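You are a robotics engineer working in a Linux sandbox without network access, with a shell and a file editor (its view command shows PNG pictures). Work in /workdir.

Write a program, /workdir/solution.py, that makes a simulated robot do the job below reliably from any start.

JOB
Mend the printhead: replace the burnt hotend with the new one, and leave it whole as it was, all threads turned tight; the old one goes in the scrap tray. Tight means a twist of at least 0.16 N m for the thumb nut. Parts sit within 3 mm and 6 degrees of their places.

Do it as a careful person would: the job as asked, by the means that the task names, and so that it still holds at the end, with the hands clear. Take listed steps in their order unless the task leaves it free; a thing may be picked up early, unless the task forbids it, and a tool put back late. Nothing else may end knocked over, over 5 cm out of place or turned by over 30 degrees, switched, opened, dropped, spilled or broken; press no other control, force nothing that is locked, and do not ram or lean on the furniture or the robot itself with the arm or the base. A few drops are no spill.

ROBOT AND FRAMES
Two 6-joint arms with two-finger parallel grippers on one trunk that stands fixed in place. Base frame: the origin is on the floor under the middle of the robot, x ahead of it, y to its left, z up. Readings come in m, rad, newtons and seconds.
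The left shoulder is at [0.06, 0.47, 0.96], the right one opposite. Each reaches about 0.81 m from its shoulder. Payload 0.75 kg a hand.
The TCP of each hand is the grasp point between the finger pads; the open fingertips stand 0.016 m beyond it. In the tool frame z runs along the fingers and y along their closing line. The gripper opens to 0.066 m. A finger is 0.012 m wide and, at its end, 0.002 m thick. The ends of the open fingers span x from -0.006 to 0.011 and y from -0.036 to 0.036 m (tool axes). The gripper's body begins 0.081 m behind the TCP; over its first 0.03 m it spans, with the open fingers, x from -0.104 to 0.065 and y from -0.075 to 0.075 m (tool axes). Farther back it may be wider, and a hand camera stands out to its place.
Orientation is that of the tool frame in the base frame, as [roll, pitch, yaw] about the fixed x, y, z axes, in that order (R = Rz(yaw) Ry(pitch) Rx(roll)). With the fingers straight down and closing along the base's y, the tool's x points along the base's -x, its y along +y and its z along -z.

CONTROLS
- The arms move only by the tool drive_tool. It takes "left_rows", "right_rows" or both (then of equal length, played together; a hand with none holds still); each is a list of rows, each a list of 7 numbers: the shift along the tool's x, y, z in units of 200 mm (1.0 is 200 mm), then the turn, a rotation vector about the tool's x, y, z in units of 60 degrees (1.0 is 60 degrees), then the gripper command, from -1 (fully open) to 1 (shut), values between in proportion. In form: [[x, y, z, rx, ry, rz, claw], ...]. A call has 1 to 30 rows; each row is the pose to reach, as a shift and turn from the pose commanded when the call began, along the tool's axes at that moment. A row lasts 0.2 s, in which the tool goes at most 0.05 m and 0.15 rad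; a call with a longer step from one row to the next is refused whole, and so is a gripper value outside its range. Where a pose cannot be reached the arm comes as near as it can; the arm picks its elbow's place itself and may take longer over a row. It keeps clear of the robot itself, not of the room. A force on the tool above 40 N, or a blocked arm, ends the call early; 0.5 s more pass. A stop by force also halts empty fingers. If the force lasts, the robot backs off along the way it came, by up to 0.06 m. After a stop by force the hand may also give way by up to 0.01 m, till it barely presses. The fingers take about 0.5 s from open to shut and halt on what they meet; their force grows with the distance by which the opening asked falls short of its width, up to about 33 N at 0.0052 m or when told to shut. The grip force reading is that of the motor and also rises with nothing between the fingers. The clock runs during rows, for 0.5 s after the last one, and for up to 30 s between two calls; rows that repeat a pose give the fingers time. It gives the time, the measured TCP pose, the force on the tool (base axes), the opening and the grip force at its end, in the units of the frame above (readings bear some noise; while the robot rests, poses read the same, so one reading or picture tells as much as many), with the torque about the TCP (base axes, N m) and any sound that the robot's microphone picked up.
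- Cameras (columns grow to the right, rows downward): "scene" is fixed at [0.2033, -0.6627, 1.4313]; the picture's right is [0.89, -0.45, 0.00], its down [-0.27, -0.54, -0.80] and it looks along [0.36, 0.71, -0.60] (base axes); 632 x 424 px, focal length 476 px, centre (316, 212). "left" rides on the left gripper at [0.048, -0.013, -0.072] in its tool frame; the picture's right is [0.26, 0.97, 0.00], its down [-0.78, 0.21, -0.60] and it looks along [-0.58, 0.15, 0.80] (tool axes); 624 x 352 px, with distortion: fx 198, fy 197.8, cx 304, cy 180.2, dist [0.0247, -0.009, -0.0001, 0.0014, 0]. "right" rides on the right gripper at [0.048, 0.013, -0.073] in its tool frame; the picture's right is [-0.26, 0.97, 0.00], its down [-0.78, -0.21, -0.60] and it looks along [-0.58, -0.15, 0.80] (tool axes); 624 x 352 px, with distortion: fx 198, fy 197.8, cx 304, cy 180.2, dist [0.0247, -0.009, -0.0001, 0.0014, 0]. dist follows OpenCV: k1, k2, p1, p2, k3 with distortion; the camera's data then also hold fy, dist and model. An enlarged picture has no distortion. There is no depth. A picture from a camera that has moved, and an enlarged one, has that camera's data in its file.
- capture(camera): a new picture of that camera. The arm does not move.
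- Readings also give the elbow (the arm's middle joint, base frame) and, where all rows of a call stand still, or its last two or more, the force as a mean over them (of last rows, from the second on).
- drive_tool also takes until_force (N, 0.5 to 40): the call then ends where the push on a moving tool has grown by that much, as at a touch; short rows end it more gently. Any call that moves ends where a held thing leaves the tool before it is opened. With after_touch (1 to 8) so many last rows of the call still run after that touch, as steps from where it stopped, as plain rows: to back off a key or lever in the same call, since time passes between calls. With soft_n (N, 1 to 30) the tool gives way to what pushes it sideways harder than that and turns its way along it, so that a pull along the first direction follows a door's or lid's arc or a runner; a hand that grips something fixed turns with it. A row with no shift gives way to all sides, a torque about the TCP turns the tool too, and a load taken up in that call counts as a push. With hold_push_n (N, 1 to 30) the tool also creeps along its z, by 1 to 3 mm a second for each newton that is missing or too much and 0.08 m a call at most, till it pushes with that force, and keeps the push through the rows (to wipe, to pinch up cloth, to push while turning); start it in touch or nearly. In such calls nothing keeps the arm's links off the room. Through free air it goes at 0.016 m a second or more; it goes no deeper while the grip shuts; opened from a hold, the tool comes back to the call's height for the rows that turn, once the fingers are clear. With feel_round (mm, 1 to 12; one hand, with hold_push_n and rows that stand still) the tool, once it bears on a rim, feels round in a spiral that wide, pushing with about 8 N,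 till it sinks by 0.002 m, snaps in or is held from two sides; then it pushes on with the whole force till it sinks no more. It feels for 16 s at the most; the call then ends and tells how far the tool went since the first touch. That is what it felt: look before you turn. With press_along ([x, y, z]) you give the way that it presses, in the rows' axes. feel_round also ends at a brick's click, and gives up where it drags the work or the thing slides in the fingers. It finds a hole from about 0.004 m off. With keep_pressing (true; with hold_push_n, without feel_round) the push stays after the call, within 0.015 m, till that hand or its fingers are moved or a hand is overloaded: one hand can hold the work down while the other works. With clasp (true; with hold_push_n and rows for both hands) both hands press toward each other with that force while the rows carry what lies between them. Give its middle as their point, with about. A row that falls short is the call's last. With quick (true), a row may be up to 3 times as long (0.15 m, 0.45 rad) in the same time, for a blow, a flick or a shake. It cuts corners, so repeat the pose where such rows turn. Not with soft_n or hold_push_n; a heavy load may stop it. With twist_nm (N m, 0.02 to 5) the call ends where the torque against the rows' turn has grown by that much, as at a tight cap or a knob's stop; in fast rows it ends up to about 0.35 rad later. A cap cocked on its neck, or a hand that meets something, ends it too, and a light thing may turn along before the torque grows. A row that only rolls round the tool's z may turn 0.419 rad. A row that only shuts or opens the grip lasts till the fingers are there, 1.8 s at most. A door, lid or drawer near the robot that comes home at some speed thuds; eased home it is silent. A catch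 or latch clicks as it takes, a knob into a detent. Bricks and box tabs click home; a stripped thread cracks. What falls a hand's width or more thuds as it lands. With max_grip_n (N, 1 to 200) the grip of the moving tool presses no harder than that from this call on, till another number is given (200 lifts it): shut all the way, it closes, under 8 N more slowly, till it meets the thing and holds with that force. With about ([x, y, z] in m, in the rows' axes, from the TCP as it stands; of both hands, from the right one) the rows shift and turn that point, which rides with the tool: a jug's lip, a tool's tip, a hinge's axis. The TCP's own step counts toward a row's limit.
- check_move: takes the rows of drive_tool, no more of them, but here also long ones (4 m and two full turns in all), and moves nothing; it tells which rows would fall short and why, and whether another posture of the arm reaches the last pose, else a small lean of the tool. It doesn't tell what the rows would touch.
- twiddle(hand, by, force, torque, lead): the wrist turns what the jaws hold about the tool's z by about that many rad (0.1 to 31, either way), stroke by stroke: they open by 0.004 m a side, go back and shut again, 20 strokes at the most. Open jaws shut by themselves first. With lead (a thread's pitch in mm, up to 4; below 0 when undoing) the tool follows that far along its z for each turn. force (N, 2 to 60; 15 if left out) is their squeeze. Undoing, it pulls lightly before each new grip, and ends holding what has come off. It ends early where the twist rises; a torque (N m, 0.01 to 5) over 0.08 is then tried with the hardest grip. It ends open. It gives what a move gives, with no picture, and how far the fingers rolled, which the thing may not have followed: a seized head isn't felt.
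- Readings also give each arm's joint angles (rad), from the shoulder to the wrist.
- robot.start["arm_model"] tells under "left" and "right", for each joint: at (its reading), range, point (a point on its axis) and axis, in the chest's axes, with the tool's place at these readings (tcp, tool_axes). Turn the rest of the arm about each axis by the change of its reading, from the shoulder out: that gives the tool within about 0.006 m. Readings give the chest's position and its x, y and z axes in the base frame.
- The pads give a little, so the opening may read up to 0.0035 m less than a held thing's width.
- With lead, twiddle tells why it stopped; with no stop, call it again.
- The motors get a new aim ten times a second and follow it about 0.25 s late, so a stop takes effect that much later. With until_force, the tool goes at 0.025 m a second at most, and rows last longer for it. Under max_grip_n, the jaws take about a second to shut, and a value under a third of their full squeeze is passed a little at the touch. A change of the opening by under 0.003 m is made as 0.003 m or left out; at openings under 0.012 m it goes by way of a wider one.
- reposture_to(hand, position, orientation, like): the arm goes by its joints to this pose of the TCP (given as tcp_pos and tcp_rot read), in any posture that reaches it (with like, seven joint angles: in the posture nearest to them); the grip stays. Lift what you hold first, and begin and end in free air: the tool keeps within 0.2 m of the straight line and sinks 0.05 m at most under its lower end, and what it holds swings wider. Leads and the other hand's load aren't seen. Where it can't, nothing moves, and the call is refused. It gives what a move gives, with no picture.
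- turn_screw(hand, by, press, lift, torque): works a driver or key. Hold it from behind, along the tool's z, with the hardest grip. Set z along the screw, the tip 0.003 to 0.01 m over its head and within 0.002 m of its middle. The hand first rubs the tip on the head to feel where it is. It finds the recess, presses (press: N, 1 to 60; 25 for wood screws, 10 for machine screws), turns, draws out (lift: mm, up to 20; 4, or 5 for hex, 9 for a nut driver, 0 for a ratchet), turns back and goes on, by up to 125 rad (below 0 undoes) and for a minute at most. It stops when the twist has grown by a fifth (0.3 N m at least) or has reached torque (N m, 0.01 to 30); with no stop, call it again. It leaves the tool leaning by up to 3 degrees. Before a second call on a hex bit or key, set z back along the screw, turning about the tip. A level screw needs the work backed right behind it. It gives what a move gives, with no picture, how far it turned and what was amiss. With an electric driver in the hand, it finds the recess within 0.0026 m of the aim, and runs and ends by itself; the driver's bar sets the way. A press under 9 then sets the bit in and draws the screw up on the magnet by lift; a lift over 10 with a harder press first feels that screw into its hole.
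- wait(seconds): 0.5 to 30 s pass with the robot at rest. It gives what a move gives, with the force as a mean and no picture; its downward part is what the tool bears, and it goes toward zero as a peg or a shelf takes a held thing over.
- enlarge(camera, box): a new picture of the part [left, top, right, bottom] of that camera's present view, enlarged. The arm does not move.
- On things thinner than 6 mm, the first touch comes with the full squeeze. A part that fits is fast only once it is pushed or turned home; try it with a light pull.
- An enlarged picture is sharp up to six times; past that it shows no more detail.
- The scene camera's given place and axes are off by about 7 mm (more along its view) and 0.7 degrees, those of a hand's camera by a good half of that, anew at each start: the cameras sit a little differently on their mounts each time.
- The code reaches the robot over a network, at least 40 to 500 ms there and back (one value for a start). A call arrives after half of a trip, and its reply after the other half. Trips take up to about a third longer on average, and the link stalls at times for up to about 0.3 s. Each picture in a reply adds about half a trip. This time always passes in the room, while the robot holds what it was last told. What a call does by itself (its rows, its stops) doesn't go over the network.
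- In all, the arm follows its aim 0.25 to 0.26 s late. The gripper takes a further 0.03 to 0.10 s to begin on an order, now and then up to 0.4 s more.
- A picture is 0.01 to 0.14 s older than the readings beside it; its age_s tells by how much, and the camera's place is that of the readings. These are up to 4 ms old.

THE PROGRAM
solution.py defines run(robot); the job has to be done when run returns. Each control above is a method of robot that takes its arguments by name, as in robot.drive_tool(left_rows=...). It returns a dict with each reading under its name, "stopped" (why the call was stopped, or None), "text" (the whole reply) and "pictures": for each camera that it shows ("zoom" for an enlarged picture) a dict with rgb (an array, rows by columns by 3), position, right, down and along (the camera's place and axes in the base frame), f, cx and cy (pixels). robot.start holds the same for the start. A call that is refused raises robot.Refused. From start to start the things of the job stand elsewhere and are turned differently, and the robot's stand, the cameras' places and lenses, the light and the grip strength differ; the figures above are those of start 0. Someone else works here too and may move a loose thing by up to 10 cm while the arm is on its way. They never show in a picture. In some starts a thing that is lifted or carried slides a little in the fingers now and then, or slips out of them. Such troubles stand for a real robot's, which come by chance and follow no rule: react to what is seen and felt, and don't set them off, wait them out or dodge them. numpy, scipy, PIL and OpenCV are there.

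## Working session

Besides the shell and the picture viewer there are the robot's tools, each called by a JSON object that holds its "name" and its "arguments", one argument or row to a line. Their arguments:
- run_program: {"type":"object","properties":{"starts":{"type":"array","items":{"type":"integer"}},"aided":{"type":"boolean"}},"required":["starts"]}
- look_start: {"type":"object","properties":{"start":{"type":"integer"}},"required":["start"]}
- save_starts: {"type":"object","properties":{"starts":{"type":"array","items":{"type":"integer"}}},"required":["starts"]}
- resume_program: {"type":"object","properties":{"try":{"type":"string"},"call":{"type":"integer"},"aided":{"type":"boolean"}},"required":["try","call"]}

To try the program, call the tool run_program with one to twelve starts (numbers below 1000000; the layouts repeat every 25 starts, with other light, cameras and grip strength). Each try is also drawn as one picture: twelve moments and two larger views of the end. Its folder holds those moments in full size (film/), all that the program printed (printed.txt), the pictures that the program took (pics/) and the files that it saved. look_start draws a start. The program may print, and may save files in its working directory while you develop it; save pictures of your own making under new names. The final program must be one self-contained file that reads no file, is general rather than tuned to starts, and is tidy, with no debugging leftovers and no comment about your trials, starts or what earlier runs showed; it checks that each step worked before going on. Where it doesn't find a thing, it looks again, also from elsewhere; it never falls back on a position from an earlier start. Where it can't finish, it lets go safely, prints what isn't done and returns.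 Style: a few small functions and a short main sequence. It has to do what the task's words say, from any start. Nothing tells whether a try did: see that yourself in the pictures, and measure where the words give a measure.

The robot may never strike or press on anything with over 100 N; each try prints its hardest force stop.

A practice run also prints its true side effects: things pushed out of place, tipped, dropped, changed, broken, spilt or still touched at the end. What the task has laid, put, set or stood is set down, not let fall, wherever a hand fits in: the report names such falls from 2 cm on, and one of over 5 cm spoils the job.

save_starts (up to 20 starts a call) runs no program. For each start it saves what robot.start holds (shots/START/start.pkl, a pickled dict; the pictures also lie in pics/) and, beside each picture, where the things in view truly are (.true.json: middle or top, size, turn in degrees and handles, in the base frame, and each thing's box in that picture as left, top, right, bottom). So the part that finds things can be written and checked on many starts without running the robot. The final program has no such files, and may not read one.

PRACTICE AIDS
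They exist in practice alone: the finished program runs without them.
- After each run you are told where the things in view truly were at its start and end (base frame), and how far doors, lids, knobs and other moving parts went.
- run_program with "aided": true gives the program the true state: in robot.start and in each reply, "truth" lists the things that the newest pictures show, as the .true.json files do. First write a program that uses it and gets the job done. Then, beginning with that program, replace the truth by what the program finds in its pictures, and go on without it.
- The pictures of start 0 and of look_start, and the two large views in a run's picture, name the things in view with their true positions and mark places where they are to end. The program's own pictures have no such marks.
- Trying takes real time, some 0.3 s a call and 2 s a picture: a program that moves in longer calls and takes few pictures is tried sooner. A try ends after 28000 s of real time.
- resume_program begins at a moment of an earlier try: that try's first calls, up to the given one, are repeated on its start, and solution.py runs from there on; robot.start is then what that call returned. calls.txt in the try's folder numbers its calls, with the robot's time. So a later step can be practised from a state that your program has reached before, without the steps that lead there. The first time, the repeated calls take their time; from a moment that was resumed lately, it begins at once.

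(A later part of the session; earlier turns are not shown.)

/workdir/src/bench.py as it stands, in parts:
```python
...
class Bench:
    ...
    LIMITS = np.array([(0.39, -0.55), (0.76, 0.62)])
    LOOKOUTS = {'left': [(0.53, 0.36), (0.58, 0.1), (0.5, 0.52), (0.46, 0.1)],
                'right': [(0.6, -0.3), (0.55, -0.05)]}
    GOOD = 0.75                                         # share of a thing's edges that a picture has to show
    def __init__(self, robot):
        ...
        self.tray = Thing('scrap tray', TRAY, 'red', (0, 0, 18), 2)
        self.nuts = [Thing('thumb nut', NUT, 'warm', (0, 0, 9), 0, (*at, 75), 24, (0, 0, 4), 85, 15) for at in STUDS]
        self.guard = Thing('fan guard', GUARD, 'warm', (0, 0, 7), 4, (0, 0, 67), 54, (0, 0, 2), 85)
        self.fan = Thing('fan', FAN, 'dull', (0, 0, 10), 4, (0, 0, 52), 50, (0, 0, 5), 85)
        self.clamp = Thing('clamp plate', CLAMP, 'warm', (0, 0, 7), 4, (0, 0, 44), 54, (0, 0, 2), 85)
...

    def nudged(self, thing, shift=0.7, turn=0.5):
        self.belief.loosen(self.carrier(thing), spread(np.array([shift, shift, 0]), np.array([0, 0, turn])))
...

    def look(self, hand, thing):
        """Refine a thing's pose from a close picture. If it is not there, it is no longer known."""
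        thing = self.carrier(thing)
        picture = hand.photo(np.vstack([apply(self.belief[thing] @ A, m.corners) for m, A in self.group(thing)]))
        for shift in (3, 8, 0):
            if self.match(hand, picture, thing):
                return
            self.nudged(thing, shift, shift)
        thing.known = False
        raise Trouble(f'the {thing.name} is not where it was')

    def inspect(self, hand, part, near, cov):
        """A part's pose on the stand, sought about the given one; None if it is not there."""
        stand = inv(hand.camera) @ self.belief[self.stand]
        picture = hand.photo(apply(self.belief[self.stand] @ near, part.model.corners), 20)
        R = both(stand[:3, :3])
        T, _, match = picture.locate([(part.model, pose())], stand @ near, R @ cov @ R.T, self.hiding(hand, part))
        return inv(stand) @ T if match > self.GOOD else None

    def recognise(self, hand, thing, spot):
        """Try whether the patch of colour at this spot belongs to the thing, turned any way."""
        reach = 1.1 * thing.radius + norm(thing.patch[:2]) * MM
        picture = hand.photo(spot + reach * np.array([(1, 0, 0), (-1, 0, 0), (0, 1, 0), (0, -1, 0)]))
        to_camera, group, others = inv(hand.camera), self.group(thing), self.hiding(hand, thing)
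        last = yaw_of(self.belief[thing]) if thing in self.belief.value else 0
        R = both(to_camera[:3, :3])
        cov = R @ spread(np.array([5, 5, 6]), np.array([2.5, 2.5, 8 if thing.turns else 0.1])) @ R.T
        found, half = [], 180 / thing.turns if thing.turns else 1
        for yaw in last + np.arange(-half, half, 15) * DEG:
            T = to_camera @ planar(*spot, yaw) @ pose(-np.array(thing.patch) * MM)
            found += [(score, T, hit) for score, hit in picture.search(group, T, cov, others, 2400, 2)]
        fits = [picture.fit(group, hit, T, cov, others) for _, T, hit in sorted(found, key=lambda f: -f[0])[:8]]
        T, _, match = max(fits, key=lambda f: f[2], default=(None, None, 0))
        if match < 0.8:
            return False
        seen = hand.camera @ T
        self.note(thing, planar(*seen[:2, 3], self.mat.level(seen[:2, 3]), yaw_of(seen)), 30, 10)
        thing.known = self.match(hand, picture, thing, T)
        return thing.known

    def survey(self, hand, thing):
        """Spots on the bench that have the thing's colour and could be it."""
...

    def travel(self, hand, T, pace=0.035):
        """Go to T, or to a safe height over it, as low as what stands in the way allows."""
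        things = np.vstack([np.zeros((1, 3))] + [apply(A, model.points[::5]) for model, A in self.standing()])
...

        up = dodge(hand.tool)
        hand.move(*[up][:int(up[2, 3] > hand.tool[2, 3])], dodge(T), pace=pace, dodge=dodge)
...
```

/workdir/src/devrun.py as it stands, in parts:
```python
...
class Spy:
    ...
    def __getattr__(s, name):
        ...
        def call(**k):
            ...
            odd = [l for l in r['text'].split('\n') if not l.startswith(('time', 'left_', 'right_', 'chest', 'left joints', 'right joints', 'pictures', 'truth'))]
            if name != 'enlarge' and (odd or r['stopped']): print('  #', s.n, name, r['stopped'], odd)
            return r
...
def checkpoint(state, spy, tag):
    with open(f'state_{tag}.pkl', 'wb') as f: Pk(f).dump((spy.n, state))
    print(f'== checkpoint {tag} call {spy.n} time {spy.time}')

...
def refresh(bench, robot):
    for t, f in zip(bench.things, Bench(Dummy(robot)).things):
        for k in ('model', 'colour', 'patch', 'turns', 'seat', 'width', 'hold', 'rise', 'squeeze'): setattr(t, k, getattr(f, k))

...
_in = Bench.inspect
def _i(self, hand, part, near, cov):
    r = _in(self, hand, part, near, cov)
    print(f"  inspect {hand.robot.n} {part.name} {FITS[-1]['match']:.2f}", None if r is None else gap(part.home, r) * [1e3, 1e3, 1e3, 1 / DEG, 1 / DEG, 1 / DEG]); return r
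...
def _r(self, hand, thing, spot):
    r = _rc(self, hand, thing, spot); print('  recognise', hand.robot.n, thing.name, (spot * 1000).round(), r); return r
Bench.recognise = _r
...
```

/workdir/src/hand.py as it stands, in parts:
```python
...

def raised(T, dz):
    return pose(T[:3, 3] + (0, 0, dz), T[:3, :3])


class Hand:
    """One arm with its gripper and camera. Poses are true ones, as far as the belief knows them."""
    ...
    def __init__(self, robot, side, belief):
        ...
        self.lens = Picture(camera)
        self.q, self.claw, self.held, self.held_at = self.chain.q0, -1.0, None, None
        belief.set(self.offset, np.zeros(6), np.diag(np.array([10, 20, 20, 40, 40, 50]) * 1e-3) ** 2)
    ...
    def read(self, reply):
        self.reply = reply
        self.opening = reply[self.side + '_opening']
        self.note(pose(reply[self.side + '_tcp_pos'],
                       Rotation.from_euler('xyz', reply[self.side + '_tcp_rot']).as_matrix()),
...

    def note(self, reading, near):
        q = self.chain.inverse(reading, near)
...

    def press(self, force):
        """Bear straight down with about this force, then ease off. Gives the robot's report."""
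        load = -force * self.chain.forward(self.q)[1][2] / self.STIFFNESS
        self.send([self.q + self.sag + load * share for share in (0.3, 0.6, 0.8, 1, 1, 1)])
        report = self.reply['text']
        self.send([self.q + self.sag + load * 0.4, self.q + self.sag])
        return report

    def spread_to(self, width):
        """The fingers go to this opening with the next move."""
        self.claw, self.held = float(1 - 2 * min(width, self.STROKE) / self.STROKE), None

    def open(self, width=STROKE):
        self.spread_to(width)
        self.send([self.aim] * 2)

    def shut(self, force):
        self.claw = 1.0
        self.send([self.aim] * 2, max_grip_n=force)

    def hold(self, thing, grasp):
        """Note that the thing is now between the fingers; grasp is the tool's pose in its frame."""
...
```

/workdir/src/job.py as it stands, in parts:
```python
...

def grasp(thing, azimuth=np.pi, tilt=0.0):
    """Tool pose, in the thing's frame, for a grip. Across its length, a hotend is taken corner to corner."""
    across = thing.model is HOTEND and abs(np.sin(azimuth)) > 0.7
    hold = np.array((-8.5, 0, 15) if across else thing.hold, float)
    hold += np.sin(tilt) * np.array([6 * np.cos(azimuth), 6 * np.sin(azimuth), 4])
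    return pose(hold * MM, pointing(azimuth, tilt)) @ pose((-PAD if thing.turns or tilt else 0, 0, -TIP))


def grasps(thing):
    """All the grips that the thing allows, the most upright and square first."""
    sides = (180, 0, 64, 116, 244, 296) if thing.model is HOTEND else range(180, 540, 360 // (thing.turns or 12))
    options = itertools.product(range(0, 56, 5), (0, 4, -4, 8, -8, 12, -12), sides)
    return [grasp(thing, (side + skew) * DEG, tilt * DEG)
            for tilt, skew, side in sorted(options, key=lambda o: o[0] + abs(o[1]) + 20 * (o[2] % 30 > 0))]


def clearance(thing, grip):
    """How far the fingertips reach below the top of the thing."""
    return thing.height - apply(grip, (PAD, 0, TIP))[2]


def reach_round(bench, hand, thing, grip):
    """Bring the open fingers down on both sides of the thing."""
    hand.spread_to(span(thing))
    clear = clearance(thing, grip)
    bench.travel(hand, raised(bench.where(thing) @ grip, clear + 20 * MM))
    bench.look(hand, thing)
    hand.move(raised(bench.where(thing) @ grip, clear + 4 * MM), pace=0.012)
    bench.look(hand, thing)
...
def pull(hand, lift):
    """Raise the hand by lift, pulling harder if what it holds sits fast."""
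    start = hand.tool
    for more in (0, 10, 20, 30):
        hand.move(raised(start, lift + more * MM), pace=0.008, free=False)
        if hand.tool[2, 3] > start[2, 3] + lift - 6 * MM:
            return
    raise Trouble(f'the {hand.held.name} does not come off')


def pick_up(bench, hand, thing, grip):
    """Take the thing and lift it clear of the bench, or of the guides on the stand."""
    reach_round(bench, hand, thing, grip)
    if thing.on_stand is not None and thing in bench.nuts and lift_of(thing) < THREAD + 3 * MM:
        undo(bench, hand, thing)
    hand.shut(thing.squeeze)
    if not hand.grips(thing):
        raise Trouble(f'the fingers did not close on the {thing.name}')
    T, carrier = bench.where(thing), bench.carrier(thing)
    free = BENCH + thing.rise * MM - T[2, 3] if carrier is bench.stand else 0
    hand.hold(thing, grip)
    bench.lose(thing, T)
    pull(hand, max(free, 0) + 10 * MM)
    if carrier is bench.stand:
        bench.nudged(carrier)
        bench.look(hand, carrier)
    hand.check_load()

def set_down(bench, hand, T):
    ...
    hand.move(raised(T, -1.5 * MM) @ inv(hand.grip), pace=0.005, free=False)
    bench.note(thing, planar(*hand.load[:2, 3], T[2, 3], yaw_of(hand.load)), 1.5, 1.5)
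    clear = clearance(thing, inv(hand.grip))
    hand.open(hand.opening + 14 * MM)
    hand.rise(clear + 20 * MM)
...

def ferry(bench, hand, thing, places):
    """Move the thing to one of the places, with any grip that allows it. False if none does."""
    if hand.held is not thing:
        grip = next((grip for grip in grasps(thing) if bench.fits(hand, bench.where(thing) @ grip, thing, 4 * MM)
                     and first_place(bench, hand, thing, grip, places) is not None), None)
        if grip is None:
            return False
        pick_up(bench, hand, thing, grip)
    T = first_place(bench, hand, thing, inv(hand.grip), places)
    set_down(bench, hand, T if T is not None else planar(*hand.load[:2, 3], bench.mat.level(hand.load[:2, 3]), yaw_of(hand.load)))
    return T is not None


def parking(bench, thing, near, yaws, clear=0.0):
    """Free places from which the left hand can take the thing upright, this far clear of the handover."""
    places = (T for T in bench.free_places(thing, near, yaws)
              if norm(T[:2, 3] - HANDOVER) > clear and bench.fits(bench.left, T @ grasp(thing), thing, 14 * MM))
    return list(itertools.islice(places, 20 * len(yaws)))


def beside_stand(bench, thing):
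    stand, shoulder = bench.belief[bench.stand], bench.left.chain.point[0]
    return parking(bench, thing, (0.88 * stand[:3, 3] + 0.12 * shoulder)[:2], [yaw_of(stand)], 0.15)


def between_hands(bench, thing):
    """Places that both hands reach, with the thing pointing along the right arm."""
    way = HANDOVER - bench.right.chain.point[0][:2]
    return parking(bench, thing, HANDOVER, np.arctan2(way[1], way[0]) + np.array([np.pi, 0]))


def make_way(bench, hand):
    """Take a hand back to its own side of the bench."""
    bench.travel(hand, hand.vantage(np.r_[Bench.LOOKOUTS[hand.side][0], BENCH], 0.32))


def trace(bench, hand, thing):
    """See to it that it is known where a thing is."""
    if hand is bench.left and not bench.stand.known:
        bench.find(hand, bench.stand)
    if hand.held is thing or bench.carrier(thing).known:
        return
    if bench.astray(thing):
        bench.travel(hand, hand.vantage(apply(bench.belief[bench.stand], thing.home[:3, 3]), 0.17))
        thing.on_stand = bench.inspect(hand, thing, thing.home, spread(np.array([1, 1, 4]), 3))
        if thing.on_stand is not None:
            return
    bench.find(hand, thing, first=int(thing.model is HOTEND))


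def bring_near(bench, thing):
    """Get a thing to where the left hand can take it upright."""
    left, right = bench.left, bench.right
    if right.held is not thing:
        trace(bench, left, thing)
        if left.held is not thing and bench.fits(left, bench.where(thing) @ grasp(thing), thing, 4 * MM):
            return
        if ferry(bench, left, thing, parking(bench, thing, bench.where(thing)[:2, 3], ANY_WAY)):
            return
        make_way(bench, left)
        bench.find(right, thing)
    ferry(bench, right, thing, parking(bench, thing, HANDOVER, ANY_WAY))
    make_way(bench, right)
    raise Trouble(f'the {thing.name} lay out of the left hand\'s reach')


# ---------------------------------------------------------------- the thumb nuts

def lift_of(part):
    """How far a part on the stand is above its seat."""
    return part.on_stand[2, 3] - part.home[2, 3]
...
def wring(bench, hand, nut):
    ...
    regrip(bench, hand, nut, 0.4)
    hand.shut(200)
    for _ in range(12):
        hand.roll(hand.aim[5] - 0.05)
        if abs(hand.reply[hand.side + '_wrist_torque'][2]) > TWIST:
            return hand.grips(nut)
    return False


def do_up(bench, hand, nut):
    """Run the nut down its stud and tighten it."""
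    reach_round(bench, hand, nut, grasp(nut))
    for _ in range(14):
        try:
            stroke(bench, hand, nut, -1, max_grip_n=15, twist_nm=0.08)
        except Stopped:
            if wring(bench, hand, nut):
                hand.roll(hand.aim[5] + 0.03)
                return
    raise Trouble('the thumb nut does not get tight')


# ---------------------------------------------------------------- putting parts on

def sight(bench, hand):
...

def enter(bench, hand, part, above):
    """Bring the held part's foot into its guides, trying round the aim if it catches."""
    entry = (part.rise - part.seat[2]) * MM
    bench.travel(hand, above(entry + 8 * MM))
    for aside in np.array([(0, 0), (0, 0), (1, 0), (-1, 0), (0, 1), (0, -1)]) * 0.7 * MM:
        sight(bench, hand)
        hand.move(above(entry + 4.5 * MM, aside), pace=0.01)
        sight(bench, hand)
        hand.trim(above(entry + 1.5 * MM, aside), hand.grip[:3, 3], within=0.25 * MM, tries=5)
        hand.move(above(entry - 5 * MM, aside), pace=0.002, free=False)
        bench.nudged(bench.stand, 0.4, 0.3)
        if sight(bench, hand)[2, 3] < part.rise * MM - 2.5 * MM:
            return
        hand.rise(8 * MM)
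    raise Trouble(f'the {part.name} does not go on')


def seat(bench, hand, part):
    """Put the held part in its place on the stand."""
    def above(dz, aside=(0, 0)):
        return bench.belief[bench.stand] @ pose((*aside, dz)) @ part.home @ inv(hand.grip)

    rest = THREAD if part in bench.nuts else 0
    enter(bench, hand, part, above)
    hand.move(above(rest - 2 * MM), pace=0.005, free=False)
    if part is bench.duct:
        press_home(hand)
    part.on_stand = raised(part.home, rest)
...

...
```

```bash
cd /workdir/tmp; cat > e.py <<'E'
from sub import *
cut('hand','    def press(self','    def spread_to','''    def press(self, force):
        """Bear straight down with about this force, then ease off. Gives the robot's reports."""
        load = -force * self.chain.forward(self.q)[1][2] / self.STIFFNESS
        reports = ''
        for shares in [(0.3, 0.6, 0.8, 1, 1, 1, 1), (0.4, 0)]:
            self.send([self.q + self.sag + load * share for share in shares])
            reports += self.reply['text']
        return reports

    def wiggle(self, radius, force):
        """Bear down lightly and rub round in a widening and narrowing spiral."""
        J = self.chain.forward(self.q)[1]
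        load = -force * J[2] / self.STIFFNESS + self.play * [0, 1, 0, 0, 0, 0]
        aims = []
        for k in range(1, 29):
            swing = np.array([np.cos(k * 0.8), 0, 0, 0, np.sin(k * 0.8), 0])
            size = radius * min(k / 20, (28 - k) / 8) / np.maximum(norm(J[:2].T), 0.1)
            aims.append(self.q + self.sag + load + swing * (size + self.play * (k < 28)))
        self.send(aims + [self.q + self.sag + load * 0.5])

''')
E
python3 e.py; cd ..; cat > src/x12.py <<'E'

def main(robot):
    bench, first = restore(RESUME, robot); refresh(bench, robot)
    hand = bench.left
    step, part = plan(bench)[first]
    pick_up(bench, hand, part, grasp(part))
    def above(dz, aside=(0, 0)):
        return bench.belief[bench.stand] @ pose((*aside, dz)) @ part.home @ inv(hand.grip)
    def now(tag):
        d = gap(part.home, inv(bench.belief[bench.stand]) @ hand.load) * [1e3, 1e3, 1e3, 1 / DEG, 1 / DEG, 1 / DEG]
        print('@', tag, robot.n, d, hand.reply['left_wrist_force']); return d
    entry = (part.rise - part.seat[2]) * MM
    bench.travel(hand, above(entry + 8 * MM))
    sight(bench, hand)
    rng = np.random.default_rng(1)
    for k in range(12):
        hand.move(above(entry + 4.5 * MM), pace=0.01)
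        if k % 3 == 0: sight(bench, hand)
        a = rng.uniform(0, 6.3); aside = np.array([np.cos(a), np.sin(a)]) * 0.9 * MM
        hand.trim(above(entry + 1.5 * MM, aside), hand.grip[:3, 3], within=0.5 * MM, tries=2)
        hand.move(above(entry - 4 * MM, aside), pace=0.002, free=False)
        if now('touch')[2] * MM > entry - 2.5 * MM:
            if k % 3 < 2:
                hand.wiggle(1.5 * MM, 4)
                now('wiggled')
            else:
                hand.drive([[0, 0, 0, 0, 0, 0, hand.claw]] * 3, hold_push_n=6, feel_round=3)
                now('felt')
                T = hand.chain.forward(hand.q + hand.sag)[0]
                hand.read(robot.reposture_to(hand='left', position=list(map(float, T[:3, 3])), orientation=list(map(float, Rotation.from_matrix(T[:3, :3]).as_euler('xyz'))), like=hand.reply['left_joint angles']))
                hand.aim = hand.q + hand.sag
                now('resync')
            bench.nudged(bench.stand, 0.4, 0.3); sight(bench, hand)
        hand.move(pose(np.r_[hand.tool[:2, 3], above(entry + 6 * MM)[2, 3]], hand.tool[:3, :3]), pace=0.004, free=False)
        now('up')
    builtins.print('DONE')
E
echo -e "\nRESUME, LAST = '/workdir/runs/023_start1/state_14.pkl', None" > src/cfg.py; ./b.sh src/devrun.py src/cfg.py src/x12.py
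```

```text
(no output)
```

{"name": "resume_program", "arguments": {
  "try": "023_start1",
  "call": 416,
  "aided": true
}}

```text
start 1: the program ran to its end; ended at 854 s after 55 calls; force stops 0; side effects: ph nut1 is still touched; picture: runs/024_start1/film.png
truly, at the start (base frame, m): print head stand middle [0.561, 0.337, 0.782], turned -92.0 degrees; new hotend middle [0.663, 0.066, 0.76], turned 89.0 degrees; clamp plate middle [0.562, 0.347, 0.788], turned -92.0 degrees; heat sink fan middle [0.562, 0.347, 0.799], turned -92.0 degrees; fan guard middle [0.562, 0.347, 0.811], turned -92.0 degrees; air duct middle [0.563, 0.386, 0.776], turned -92.0 degrees; thumb nut middle [0.581, 0.326, 0.821], turned -92.0 degrees; thumb nut middle [0.542, 0.368, 0.821], turned -92.0 degrees; scrap tray top [0.644, -0.316, 0.752], turned -93.0 degrees; print head board middle [0.584, -0.118, 0.744], turned -93.0 degrees
truly, at the end (base frame, m): print head stand middle [0.561, 0.338, 0.782], turned -92.0 degrees; new hotend middle [0.561, 0.355, 0.772], turned 88.0 degrees; clamp plate middle [0.56, 0.348, 0.788], turned -92.0 degrees; heat sink fan middle [0.561, 0.348, 0.799], turned -92.0 degrees; fan guard middle [0.56, 0.348, 0.811], turned -92.0 degrees; air duct middle [0.562, 0.387, 0.776], turned -92.0 degrees; thumb nut middle [0.585, 0.327, 0.831], turned -79.0 degrees; thumb nut middle [0.46, 0.416, 0.746], turned -75.0 degrees; burnt hotend middle [0.636, -0.315, 0.764], turned -179.0 degrees; scrap tray top [0.644, -0.316, 0.752], turned -93.0 degrees; scrap tray middle [0.644, -0.316, 0.763], turned -93.0 degrees; print head board middle [0.584, -0.118, 0.744], turned -93.0 degrees; print head leaflet middle [0.862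, -0.15, 0.873], turned -90.0 degrees; drop off tray middle [0.958, 0.47, 0.77], turned -90.0 degrees
CRASH 471 Stopped('stopped in row 3 (left hand): it sank and bears again, or is held from two sides; the commanded pose is now the measured one')
```

```bash
cd /workdir/runs; grep "^@\|#\|on stand\|Error\|Trouble" 024_start1/log.txt | cut -c1-250
```

```text
    on stand [-0.32 -3.21 16.63 -0.42  0.82  0.07] F [-7.9, 1.5, -3.3]
    on stand [ 0.78  0.02 13.36 -0.18  0.13 -0.02] F [-5.2, 0.9, -2.1]
@ touch 437 [-1.1   0.67  8.87  0.21  0.01  0.12] [1.4, 0.1, 3.9]
@ wiggled 438 [-1.53  0.52  7.68  0.09  0.12  0.18] [-6.5, 1.1, 2.7]
    on stand [-3.63 -0.2   8.94  0.01 -1.12  0.26] F [-6.5, 1.1, 2.7]
@ up 441 [-3.29 -1.87 12.44 -0.44 -1.05  0.32] [-6.9, 1.3, -2.9]
@ touch 445 [ 1.5  -0.39  9.44  0.04 -0.21  0.08] [-8.3, 1.1, -1.6]
@ wiggled 446 [ 1.57 -1.66  8.26 -0.25  0.02 -0.04] [-3.0, 0.1, 3.9]
    on stand [ 0.65 -2.33  9.29 -0.37 -0.24 -0.01] F [-3.0, 0.1, 3.9]
@ up 449 [ 1.33 -3.34 12.97 -0.72 -0.24 -0.05] [9.2, -3.5, -1.0]
@ touch 453 [ 0.26 -0.38  4.19 -0.2   0.32 -0.1 ] [-11.5, 3.0, -8.1]
@ up 454 [ 0.46  0.35 14.77 -0.2   0.34 -0.2 ] [3.0, -0.1, -1.2]
    on stand [ 0.23  0.49 13.91  0.    0.22 -0.25] F [9.6, -2.8, -0.3]
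@ touch 460 [ 0.69 -0.1   4.61 -0.01 -0.22  0.11] [-4.3, 1.4, -2.4]
@ up 461 [ 1.34  0.78 16.78  0.2  -0.36 -0.22] [10.0, -2.1, -0.4]
@ touch 465 [ 0.24 -0.38  5.57 -0.37 -0.1   0.13] [-7.7, 1.7, -1.8]
@ up 466 [ 0.6  -0.33 17.05 -0.26 -0.2   0.03] [6.1, -2.2, -0.5]
@ touch 470 [-0.79  0.58  9.48  0.32  0.01  0.01] [-6.0, 1.3, -0.5]
  # 471 drive_tool stopped in row 3 (left hand): it sank and bears again, or is held from two sides; the commanded pose is now the measured one ['the left tool went since the first touch: [0.0003, -0.0002, -0.0063]', 'stopped in row 3 (left hand): it
```

```bash
cd /workdir/tmp; cat > v.py <<'E'
from sf import *
import json
def pic_of_call(run,call):
    L=pickle.load(open(rundir(run)+'/log.pkl','rb'))
    k=[n for n,name,_,_ in L if name=='enlarge'].index(call)
    j=sorted(glob.glob(rundir(run)+'/pics/*_zoom.json'))[k]
    return j,np.array(Image.open(j[:-4]+'png').convert('RGB'))
if __name__=='__main__':
    ims=[]
    for c in sys.argv[3:]:
        j,im=pic_of_call(sys.argv[1],int(c)); im=(255*(im/255.)**.75).astype(np.uint8); cv2.putText(im,c,(4,16),0,0.55,(255,0,0),2); ims.append(im)
    mont(ims,'/workdir/tmp/a.png',int(sys.argv[2]))
E
python3 v.py 023_start8 3 498 519 530 533 536 541; cat mont.py
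```

```text
import sys
from PIL import Image
def mont(files,out,cols=3,size=None):
    ims=[Image.open(f).convert('RGB') if isinstance(f,str) else Image.fromarray(f) for f in files]
    if size: ims=[i.resize(size) for i in ims]
    w=max(i.width for i in ims);h=max(i.height for i in ims)
    rows=(len(ims)+cols-1)//cols
    M=Image.new('RGB',(w*cols,h*rows))
    for i,im in enumerate(ims): M.paste(im,(w*(i%cols),h*(i//cols)))
    M.save(out)
if __name__=='__main__':
    mont(sys.argv[3:],sys.argv[1],int(sys.argv[2]))
```

View /workdir/tmp/a.png

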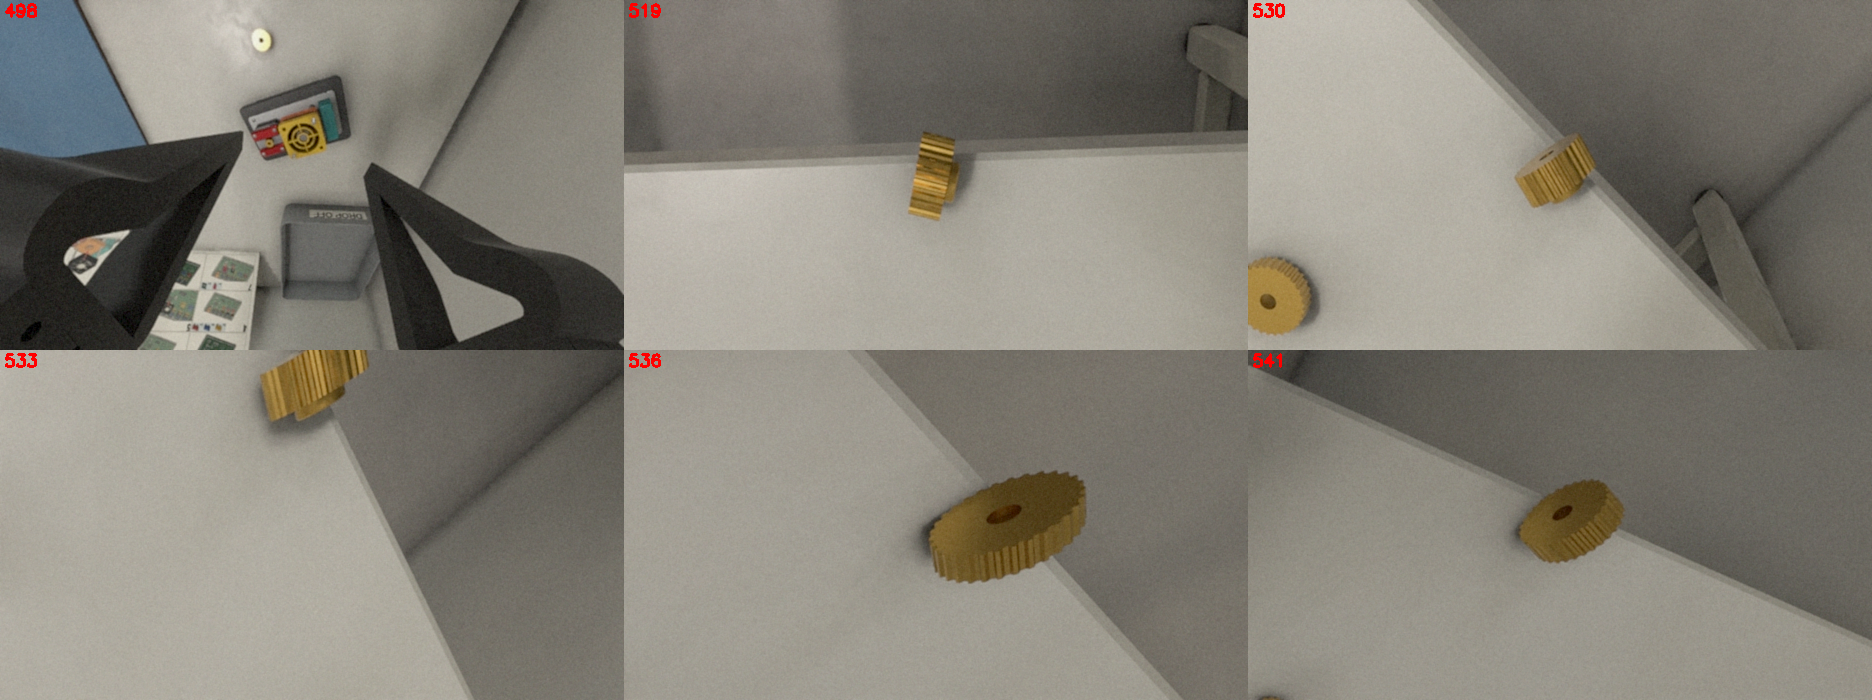

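```bash
cd /workdir; cp -r src src_v3; cd tmp; cat > e.py <<'E'
from sub import *
sub('vis',("import functools\n","import contextlib\nimport functools\n"),
("""    def locate(self, group""","""    def likenesses(self, model, px, turns, depth):
        \"\"\"For each of the turns, the place at which the model best covers these pixels, and the misfit.\"\"\"
        ways, rays = circle(1, 0, n=16)[:, :2], self.ray(px)
        hull = model.corners[ConvexHull(model.corners).vertices]
        X = (hull - hull.mean(0)) @ turns.transpose(0, 2, 1) + rays.mean(0) * depth
        own = ((X[..., :2] / X[..., 2:] - rays.mean(0)[:2]) @ ways.T).max(1)
        seen = (rays[:, :2] @ ways.T).max(0)
        a, b = (extent - extent @ ways @ ways.T / 8 for extent in (own, seen))
        scale = (a @ b / norm(a) ** 2)[:, None]
        middles = np.c_[(seen - scale * own) @ ways / 8, np.ones(len(turns))] * depth / scale
        return middles - turns @ hull.mean(0), norm(a * scale - b) / norm(b)

    def locate(self, group"""),
("""def norm(v):""","""def raised(T, dz):
    return pose(T[:3, 3] + (0, 0, dz), T[:3, :3])


def norm(v):"""))
sub('parts',("NUT = Model([rod(11.7, 3, 13)]","NUT = Model([rod(11.7, 3, 13), rod(6, 0, 3, n=16)]"),
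("    squeeze: float = 20         # N\n","    tumble: float = 0           # up to this tilt, in degrees, it can be told how it lies\n"),
("""PAD = 3 * MM                                    # and their middle this far along the tool's x
""",""),
("""TIP = 16 * MM                                   # the fingertips stand this far beyond the TCP
""","""TIP = 16 * MM                                   # the fingertips stand this far beyond the TCP
PAD = 3 * MM                                    # and their middle this far along the tool's x
"""))
cut('hand','def raised','class Hand','')
cut('hand','    def press(self','    def spread_to','''    def press(self, force):
        """Bear straight down with about this force, then ease off."""
        load = -force * self.chain.forward(self.q)[1][2] / self.STIFFNESS
        self.send([self.q + self.sag + load * share for share in (0.3, 0.6, 0.8, 1, 1, 1, 1, 0.4, 0, 0)])

    def feel_in(self):
        """Feel round under a light push till the held thing sinks into its hole."""
        with contextlib.suppress(Stopped):
            self.drive([[0, 0, 0, 0, 0, 0, self.claw]] * 3, hold_push_n=6, feel_round=3)

''')
sub('hand',("        self.reply = reply\n","        self.reply = reply\n        self.snapped |= 'snap' in reply.get('text', '')\n"),
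("self.q, self.claw, self.held, self.held_at = self.chain.q0, -1.0, None, None","self.q, self.claw, self.held, self.held_at, self.snapped = self.chain.q0, -1.0, None, None, False"),
("""    def shut(self, force):
        self.claw = 1.0
        self.send([self.aim] * 2, max_grip_n=force)""","""    def shut(self, force=30):
        self.claw = 1.0
        self.send([self.aim] * 2, max_grip_n=force)"""))
sub('bench',("(0, 0, 4), 85, 15)","(0, 0, 4), 85, 180)"),("(0, 0, 2), 85)","(0, 0, 2), 85, 100)"),("(0, 0, 5), 85)","(0, 0, 5), 85, 100)"),("27, 30)","27, 180)"),("32, 30)","32, 45)"),
("[(0.53, 0.36), (0.58, 0.1), (0.5, 0.52), (0.46, 0.1)]","[(0.53, 0.36), (0.44, 0.4), (0.5, 0.55), (0.55, 0.08), (0.44, 0.1)]"),
("[(0.6, -0.3), (0.55, -0.05)]","[(0.6, -0.3), (0.5, -0.02), (0.44, -0.25)]"))
cut('bench','    def note(','    def nudged','''    def note(self, thing, T, shift, turn, level=True):
        """Enter a thing as lying at about this pose; if it lies level, its height and tilt are sure."""
        sure = np.array([shift, shift, 0.15]), np.array([0.05, 0.05, turn])
        self.belief.set(thing, T, spread(*sure) if level else spread(shift, turn))
        thing.known, thing.on_stand = True, None

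    def lose(self, thing, T):
        """Enter a thing as no longer known; it was last at about T."""
        self.note(thing, T, 30, 10)
        thing.known = False

''')
cut('bench','    def look(','    def survey','''    def look(self, hand, thing):
        """Refine a thing's pose from a close picture, and give that. If the thing is not there, it is lost."""
        thing = self.carrier(thing)
        picture = hand.photo(np.vstack([apply(self.belief[thing] @ A, m.corners) for m, A in self.group(thing)]))
        for shift in (3, 8, 0):
            if self.match(hand, picture, thing):
                return picture
            self.nudged(thing, shift, shift)
        thing.known = False
        raise Trouble(f'the {thing.name} is not where it was')

    def inspect(self, hand, picture, part, near, cov):
        """A part's pose on the stand, sought about the given one; None if it is not there."""
        stand = inv(hand.camera) @ self.belief[self.stand]
        R = both(stand[:3, :3])
        T, _, match = picture.locate([(part.model, pose())], stand @ near, R @ cov @ R.T, self.hiding(hand, part))
        return inv(stand) @ T if match > self.GOOD else None

    def best_of(self, hand, picture, thing, guesses, cov):
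        """The best match to the picture, and its pose, from rough guesses of a thing's pose in the room."""
        to_camera, group, others = inv(hand.camera), self.group(thing), self.hiding(hand, thing)
        R = both(to_camera[:3, :3])
        cov = R @ cov @ R.T
        hits = [(*hit, to_camera @ T) for T in guesses for hit in picture.search(group, to_camera @ T, cov, others, 2400, 2)]
        best = 0, None
        for _, hit, guess in sorted(hits, key=lambda h: -h[0])[:8]:
            T, _, match = picture.fit(group, hit, guess, cov, others)
            whole = np.all(np.abs(picture.project(apply(T, thing.model.corners)) / picture.size - 0.5) < 0.52)
            if whole and match > best[0] and len(picture.showing(group, T, others)[0]) > len(picture.showing(group, T, ())[0]) / 2:
                best = match, hand.camera @ T
        return best

    def tumbles(self, hand, picture, thing, spot):
        """Poses, tilted any way, in which the thing would look like the patch of its colour at this spot."""
        seen = apply(inv(hand.camera), spot)
        patches = [px for px in picture.patches(COLOURS[thing.colour], self.hiding(hand, thing)) if len(px) > 300]
        if not patches:
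            return []
        px = min(patches, key=lambda px: norm(px.mean(0) - picture.project(seen)))
        spin = 180 / thing.turns if thing.turns else 0
        angles = np.random.default_rng(0).uniform((-180, 0, -spin), (180, thing.tumble, spin), (3000, 3))
        turns = Rotation.from_euler('ZYZ', angles, degrees=True)
        places, misfit = picture.likenesses(thing.model, px, hand.camera[:3, :3].T @ turns.as_matrix(), seen[2])
        places = apply(hand.camera, places)
        foot = places[:, 2] + (turns.as_matrix()[:, 2] @ thing.model.corners.T).min(1) - self.mat.level(spot)
        picks = []
        for k in np.argsort(misfit + np.maximum(np.abs(foot - 5 * MM) - 15 * MM, 0))[:600]:
            if len(picks) < 16 and all((turns[k] * turns[j].inv()).magnitude() > 20 * DEG for j in picks):
                picks.append(k)
        return [pose(places[k], turns[k].as_matrix()) for k in picks]

    def recognise(self, hand, thing, spot):
        """Try whether the patch of colour at this spot belongs to the thing, standing or tumbled."""
        reach = 1.2 * thing.radius + norm(thing.patch[:2]) * MM
        picture = hand.photo(spot + reach * np.vstack([np.eye(3), -np.eye(3)]) * (1, 1, 0.5))
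        last = self.belief.value.get(thing, pose())
        half = 180 / thing.turns if thing.turns else 1
        guesses = [planar(*spot, yaw_of(last) + a) @ pose(-np.array(thing.patch) * MM) for a in np.arange(-half, half, 15) * DEG]
        cov = spread(np.array([5, 5, 6]), np.array([2.5, 2.5, 8 if thing.turns else 0.1]))
        match, T = self.best_of(hand, picture, thing, guesses, cov)
        if thing.tumble and thing in self.belief.value and match < 0.95:
            tumbled = self.best_of(hand, picture, thing, self.tumbles(hand, picture, thing, spot), spread(np.array([3, 3, 6]), 6))
            if tumbled[0] > match + 0.03:
                match, T = tumbled[0], thing.alike(tumbled[1], last)
        if match < 0.8:
            return False
        level = not thing.tumble or T[2, 2] > np.cos(5 * DEG) and T[2, 3] < MAT_TOP + 12 * MM
        self.note(thing, planar(*T[:2, 3], self.mat.level(T[:2, 3]), yaw_of(T)) if level else T, 30, 10, level)
        thing.known = self.match(hand, picture, thing, inv(hand.camera) @ T)
        return thing.known

''')
sub('parts',("""        return norm(self.model.corners[:, :2]).max()
""","""        return norm(self.model.corners[:, :2]).max()

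    def alike(self, T, last):
        \"\"\"Of the poses that look like T, the nearest to the last one; if round, the one with x uppermost.\"\"\"
        count = self.turns or 72
        poses = [T @ planar(0, 0, 0, 2 * np.pi * k / count) for k in range(count)]
        return max(poses, key=lambda A: np.sum(A[:3, :3] * last[:3, :3]) if self.turns else A[2, 0])
"""))
cut('bench','        up = dodge(hand.tool)','@@@' and None,'''        start = hand.tool
        way = [moved(start, gap(start, T) * t) for t in np.linspace(0, 1, 9 if hand.held else 1)]
        up = raised(start, max(dodge(A)[2, 3] for A in way) - start[2, 3])
        lift = up[2, 3] > start[2, 3] + 2 * MM and hand.joints_for(up) is not None
        hand.move(*[up][:int(lift)], dodge(T), pace=0.02 if hand.held else 0.035, dodge=dodge)

    def fits(self, hand, tool, thing, margin, *but):
        """Whether the hand, opened for the thing, can stand at this pose."""
        shape = hand.shape(tool, span(thing))
        palm, *tips = (apply(T, model.corners)[:, 2].min() for model, T in shape)
        return (palm > MAT_TOP + 6 * MM and min(tips) > self.mat.level(tool[:2, 3]) - 2.5 * MM
                and hand.reaches(tool) and hand.reaches(raised(tool, 0.04))
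                and not touching(shape, self.standing(self.carrier(thing), *but), margin))

    def free_places(self, thing, near, attitudes):
        """Level, free places for the thing near the left arm, the nearest first."""
        low, high = self.LIMITS + np.array([[1], [-1]]) * (thing.radius + 0.03)
        grid = np.mgrid[low[0]:high[0]:0.01, low[1]:high[1]:0.01].reshape(2, -1).T
        for p in grid[np.argsort(norm(grid - near))]:
            if norm(p - self.left.chain.point[0][:2]) < 0.61 and abs(self.mat.depth(p)) > thing.radius + 0.012:
                for R in attitudes:
                    T = pose((*p, self.mat.level(p) - (thing.model.corners @ R[2]).min()), R)
                    if not touching([(thing.model, T)], self.standing(thing), 22 * MM):
                        yield T
''')
sub('bench',("def travel(self, hand, T, pace=0.035):\n        \"\"\"Go to T, or to a safe height over it, as low as what stands in the way allows.\"\"\"",
"def travel(self, hand, T):\n        \"\"\"Go to T, or to a safe height over it, clear of what stands in the way. A load is lifted first.\"\"\""))
sub('parts',("ANY_WAY = np.arange(0, 360, 20) * DEG","ANY_WAY = rot(np.outer(np.arange(0, 360, 20) * DEG, (0, 0, 1)))"))
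cut('job','def grasp(','def reach_round','''def grasp(thing, azimuth=np.pi, tilt=0.0):
    """Tool pose, in the thing's frame, for a grip. Across its length, a hotend is taken corner to corner."""
    across = thing.model is HOTEND and abs(np.sin(azimuth)) > 0.7
    hold = np.array((-8.5, 0, 16) if across else thing.hold, float)
    hold += (6 * np.sin(tilt) * np.cos(azimuth), 6 * np.sin(tilt) * np.sin(azimuth), 4 - 4 * np.cos(tilt))
    return pose(hold * MM, pointing(azimuth, tilt)) @ pose((-PAD if thing.turns or tilt else 0, 0, -TIP))


def sides(thing):
    """Azimuths, in degrees, from which the thing can be gripped."""
    return (180, 0, 64, 116, 244, 296) if thing.model is HOTEND else range(180, 540, 360 // (thing.turns or 12))


def grasps(thing, T):
    """The grips that the thing allows at pose T, the most upright and square first."""
    options = itertools.product(range(0, max(thing.tumble, 55) + 1, 5), (0, 4, -4, 8, -8, 12, -12), sides(thing))
    grips = [(grasp(thing, (side + skew) * DEG, tilt * DEG), abs(skew) + 20 * (side % 30 > 0) + tilt / 100)
             for tilt, skew, side in options]
    leans = [np.arccos(np.clip(-T[2, :3] @ grip[:3, 2], -1, 1)) / DEG for grip, _ in grips]
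    return [grips[k][0] for k in sorted(range(len(grips)), key=lambda k: leans[k] + grips[k][1]) if leans[k] < 57]


def clearance(thing, T, grip):
    """How far the fingertips reach below the top of the thing at pose T."""
    return apply(T, thing.model.corners)[:, 2].max() - apply(T @ grip, (PAD, 0, TIP))[2]


''')
sub('job',("clear = clearance(thing, grip)","clear = clearance(thing, bench.where(thing), grip)"),
("hand.shut(thing.squeeze)","hand.shut()"),
("""    bench.note(thing, planar(*hand.load[:2, 3], T[2, 3], yaw_of(hand.load)), 1.5, 1.5)
    clear = clearance(thing, inv(hand.grip))
""","""    bench.note(thing, pose((*hand.load[:2, 3], T[2, 3]), T[:3, :3]), 1.5, 2)
    clear = clearance(thing, T, inv(hand.grip))
"""))
cut('job','def ferry','def make_way','''def ferry(bench, hand, thing, places):
    """Move the thing to one of the places, with any grip that allows it. False if none does."""
    if hand.held is not thing:
        T = bench.where(thing)
        grip = next((grip for grip in grasps(thing, T) if bench.fits(hand, T @ grip, thing, 3 * MM)
                     and first_place(bench, hand, thing, grip, places) is not None), None)
        if grip is None:
            return False
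        pick_up(bench, hand, thing, grip)
    T = first_place(bench, hand, thing, inv(hand.grip), places)
    set_down(bench, hand, below(bench, hand) if T is None else T)
    return T is not None


def below(bench, hand):
    """The nearest free place for the held thing as it hangs."""
    near, R = hand.load[:2, 3], hand.load[:3, :3]
    under = pose((*near, bench.mat.level(near) - (hand.held.model.corners @ R[2]).min()), R)
    places = itertools.islice(bench.free_places(hand.held, near, [R]), 200)
    T = first_place(bench, hand, hand.held, inv(hand.grip), places)
    return under if T is None else T


def parking(bench, thing, near, attitudes, clear=0.0, grip=None):
    """Free places, this far clear of the handover, at which the left hand can take the thing again."""
    grip = grasp(thing) if grip is None else grip
    places = (T for T in bench.free_places(thing, near, attitudes)
              if norm(T[:2, 3] - HANDOVER) > clear and bench.fits(bench.left, T @ grip, thing, 14 * MM))
    return list(itertools.islice(places, 20 * len(attitudes)))


def beside_stand(bench, thing):
    stand, shoulder = bench.belief[bench.stand], bench.left.chain.point[0]
    return parking(bench, thing, (0.88 * stand[:3, 3] + 0.12 * shoulder)[:2], [rot((0, 0, yaw_of(stand)))], 0.15)


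def between_hands(bench, thing):
    """Places that both hands reach, with the thing pointing along the right arm."""
    way = HANDOVER - bench.right.chain.point[0][:2]
    return parking(bench, thing, HANDOVER, [rot((0, 0, np.arctan2(way[1], way[0]) + a)) for a in (np.pi, 0)])


def set_right(bench, thing):
    """Stand the thing upright within the left hand's reach, or a quarter turn nearer to that. False if it can't be."""
    T = bench.where(thing)
    side = min(np.multiply(sides(thing), DEG), key=lambda a: T[2, :2] @ (np.cos(a), np.sin(a)))
    for tilt in np.arange(0, np.arccos(min(T[2, 2], 1)) + 45 * DEG, 90 * DEG):
        attitudes = ANY_WAY @ rot(tilt * np.array([-np.sin(side), np.cos(side), 0]))
        grip = grasp(thing, side, tilt - 40 * DEG) if tilt else None
        if ferry(bench, bench.left, thing, parking(bench, thing, T[:2, 3], attitudes, grip=grip)):
            return True
    return False


''')
cut('job','    if bench.astray(thing):','# ----','''    if bench.astray(thing):
        bench.travel(hand, hand.vantage(apply(bench.belief[bench.stand], thing.home[:3, 3]), 0.17))
        thing.on_stand = bench.inspect(hand, bench.look(hand, bench.stand), thing, thing.home, spread(np.array([1, 1, 4]), 3))
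        if thing.on_stand is not None:
            return
    bench.find(hand, thing, first=int(thing.model is HOTEND))


def bring_near(bench, thing):
    """Get a thing to where the left hand can take it from above."""
    left, right = bench.left, bench.right
    for _ in range(6):
        if right.held is not thing:
            trace(bench, left, thing)
            T = bench.where(thing)
            if left.held is not thing and T[2, 2] > 0.8 and bench.fits(left, T @ grasp(thing), thing, 3 * MM):
                return
            if set_right(bench, thing):
                continue
            make_way(bench, left)
            bench.find(right, thing, first=1)
        ferry(bench, right, thing, parking(bench, thing, HANDOVER, ANY_WAY))
        make_way(bench, right)
        bench.find(left, thing)
    raise Trouble(f'the left hand cannot get hold of the {thing.name}')


''')
cut('job','    hand.shut(200)','# ----','''    hand.shut(200)
    tight = 0
    for _ in range(12):
        hand.roll(hand.aim[5] - 0.05)
        tight += abs(hand.reply[hand.side + '_wrist_torque'][2]) > TWIST
        if tight == 2:
            return hand.grips(nut)
    return False


def do_up(bench, hand, nut):
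    """Run the nut down its stud and tighten it."""
    reach_round(bench, hand, nut, grasp(nut))
    for _ in range(14):
        try:
            stroke(bench, hand, nut, -1, max_grip_n=15, twist_nm=0.08)
        except Stopped:
            if wring(bench, hand, nut):
                return
    raise Trouble('the thumb nut does not get tight')


''')
cut('job','def enter','# ----','''def enter(bench, hand, part, above):
    """Bring the held part's foot into its guides, feeling for them if it catches."""
    entry = (part.rise - part.seat[2]) * MM
    bench.travel(hand, above(entry + 8 * MM))
    for _ in range(4):
        if sight(bench, hand)[2, 3] > (part.rise + 14) * MM:
            hand.move(above(entry + 6 * MM), pace=0.01)
            sight(bench, hand)
        hand.trim(above(entry + 2 * MM), hand.grip[:3, 3], within=0.35 * MM)
        hand.move(above(entry - 5 * MM), pace=0.002, free=False)
        if hand.tool[2, 3] > above(entry - 3 * MM)[2, 3]:
            hand.feel_in()
        bench.nudged(bench.stand)
        if sight(bench, hand)[2, 3] < (part.rise - 2.5) * MM:
            return
        hand.rise(8 * MM)
    raise Trouble(f'the {part.name} does not go on')


def seat(bench, hand, part):
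    """Put the held part in its place on the stand."""
    def above(dz):
        return bench.belief[bench.stand] @ pose((0, 0, dz)) @ part.home @ inv(hand.grip)

    rest = THREAD if part in bench.nuts else 0
    hand.snapped = False
    enter(bench, hand, part, above)
    part.on_stand = raised(part.home, rest)
    with contextlib.suppress(Stopped):
        hand.move(above(rest - 2 * MM), pace=0.005, free=False)
        for force in (12, 17, 22, 27):
            if part is bench.duct and not hand.snapped:
                hand.press(force)
    bench.nudged(bench.stand)
    verify(bench, hand, part, rest)
    if part is bench.duct and not hand.snapped:
        part.on_stand = raised(part.home, 3 * MM)
        raise Trouble('the air duct has not snapped in')


def verify(bench, hand, part, lift):
    """Let go, draw the hand up and see that the part sits in its place, this high over its seat."""
    hand.open(span(part))
    bench.travel(hand, raised(bench.where(part) @ grasp(part), 40 * MM))
    picture, guess = bench.look(hand, bench.stand), part.on_stand
    bench.lose(part, bench.where(part))
    part.on_stand = bench.inspect(hand, picture, part, guess, spread(np.array([0.4, 0.4, 2]), 1.5))
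    if not sits(part, lift):
        raise Trouble(f'the {part.name} does not sit in its place')
    part.on_stand = raised(part.home, lift)


def sits(part, lift):
    if part.on_stand is None:
        return False
    d = gap(part.home, part.on_stand)
    return norm(d[:2]) < 2 * MM and d[2] < lift + 2.2 * MM and norm(d[3:6 if part.turns else 5]) < 4 * DEG


''')
sub('job',("@ planar(0, 0, 4 * MM, yaw) @ pose((7 * MM, 0, 0)) for yaw in ANY_WAY]","@ pose((0, 0, 4 * MM), R) @ pose((7 * MM, 0, 0)) for R in ANY_WAY]"),
("if sits(part, (THREAD if part in bench.nuts else 0) + 1.5 * MM):","if sits(part, THREAD if part in bench.nuts else 0):"),
("""    bench.left.open(span(nut))
    verify(bench, bench.left, nut, 1.5 * MM)""","""    verify(bench, bench.left, nut, 0)"""))
cut('job','def attempt','def plan','''def attempt(bench, step, *args):
    """Do a step, beginning it afresh after trouble."""
    for left in range(5, -1, -1):
        try:
            return step(bench, *args)
        except Trouble as trouble:
            for hand in (bench.left, bench.right):
                with contextlib.suppress(Trouble):
                    recover(bench, hand)
            if not left:
                raise
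            print(f'Trying again: {trouble}.')


''')
sub('devrun',("'rise', 'squeeze')","'rise', 'tumble')"),("def _i(self, hand, part, near, cov):\n    r = _in(self, hand, part, near, cov)","def _i(self, hand, picture, part, near, cov):\n    r = _in(self, hand, picture, part, near, cov)"),
("print(f'== checkpoint {tag} call {spy.n} time {spy.time}')","print(f'== checkpoint {tag} call {spy.n} time {spy.time} cpu {time.process_time():.0f}', time.strftime('%T'))"),
("if name != 'enlarge' and (odd or r['stopped']): print('  #', s.n, name, r['stopped'], odd)","odd = [l for l in odd if not l.startswith('stops so far')]\n            if name != 'enlarge' and odd: print('  #', s.n, odd)"),
("print('  recognise', hand.robot.n, thing.name, (spot * 1000).round(), r); return r","print('  recognise', hand.robot.n, thing.name, (spot * 1000).round(), r, r and round(np.arccos(min(1, self.belief[thing][2, 2])) / DEG), [(t.get('centre'), t.get('tilt')) for t in truth(hand.robot, thing.name)]); return r"))
E
python3 e.py; cd ..; ./r.sh -; sed -i 's/Bench.inspect=lambda s,h,p,near,cov:near/Bench.inspect=lambda s,h,pic,p,near,cov:near\nHand.feel_in=lambda s:None\ndef _p(s,f): s.snapped=True\nHand.press=_p/' tmp/mock.py; cd tmp; time python3 mock.py 0 1 4 8 13 | cut -c1-330
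```

```text
0 [0.48 0.37] (43, 49) (49, 48) (59, 38) (45, 23) (48, 55) (56, 47) (48, 6) [48.  6.] r tilt 25 az 0 [66.  5.] l tilt 45 az 244 [51.  8.] l tilt 0 az 0 513 213 6.3
1 [0.56 0.35] (44, 38) (46, 33) (47, 45) (45, 27) (57, 47) (52, 22) (49, 6) [49.  6.] r tilt 25 az 0 [66.  6.] l tilt 45 az 244 [52. 10.] l tilt 0 az 0 513 213 11.3
4 [0.46 0.29] (43, 40) (49, 41) (56, 37) (57, 29) (46, 48) (56, 43) (48, 6) [48.  6.] r tilt 25 az 0 [65.  4.] l tilt 45 az 244 [51.  8.] l tilt 0 az 0 513 213 10.0
8 [0.57 0.37] (45, 35) (45, 40) (49, 47) (49, 29) (57, 51) (46, 52) (47, 6) [47.  6.] r tilt 25 az 0 [64.  2.] l tilt 50 az 244 [49.  6.] l tilt 0 az 0 518 215 6.2
13 [0.5 0.3] (45, 41) (51, 41) (46, 48) (58, 41) (62, 33) (61, 27) (48, 6) [48.  6.] r tilt 25 az 0 [65.  4.] l tilt 45 az 244 [51.  8.] l tilt 0 az 0 512 213 13.3
real	0m47.594s
user	0m46.861s
sys	0m0.864s
```

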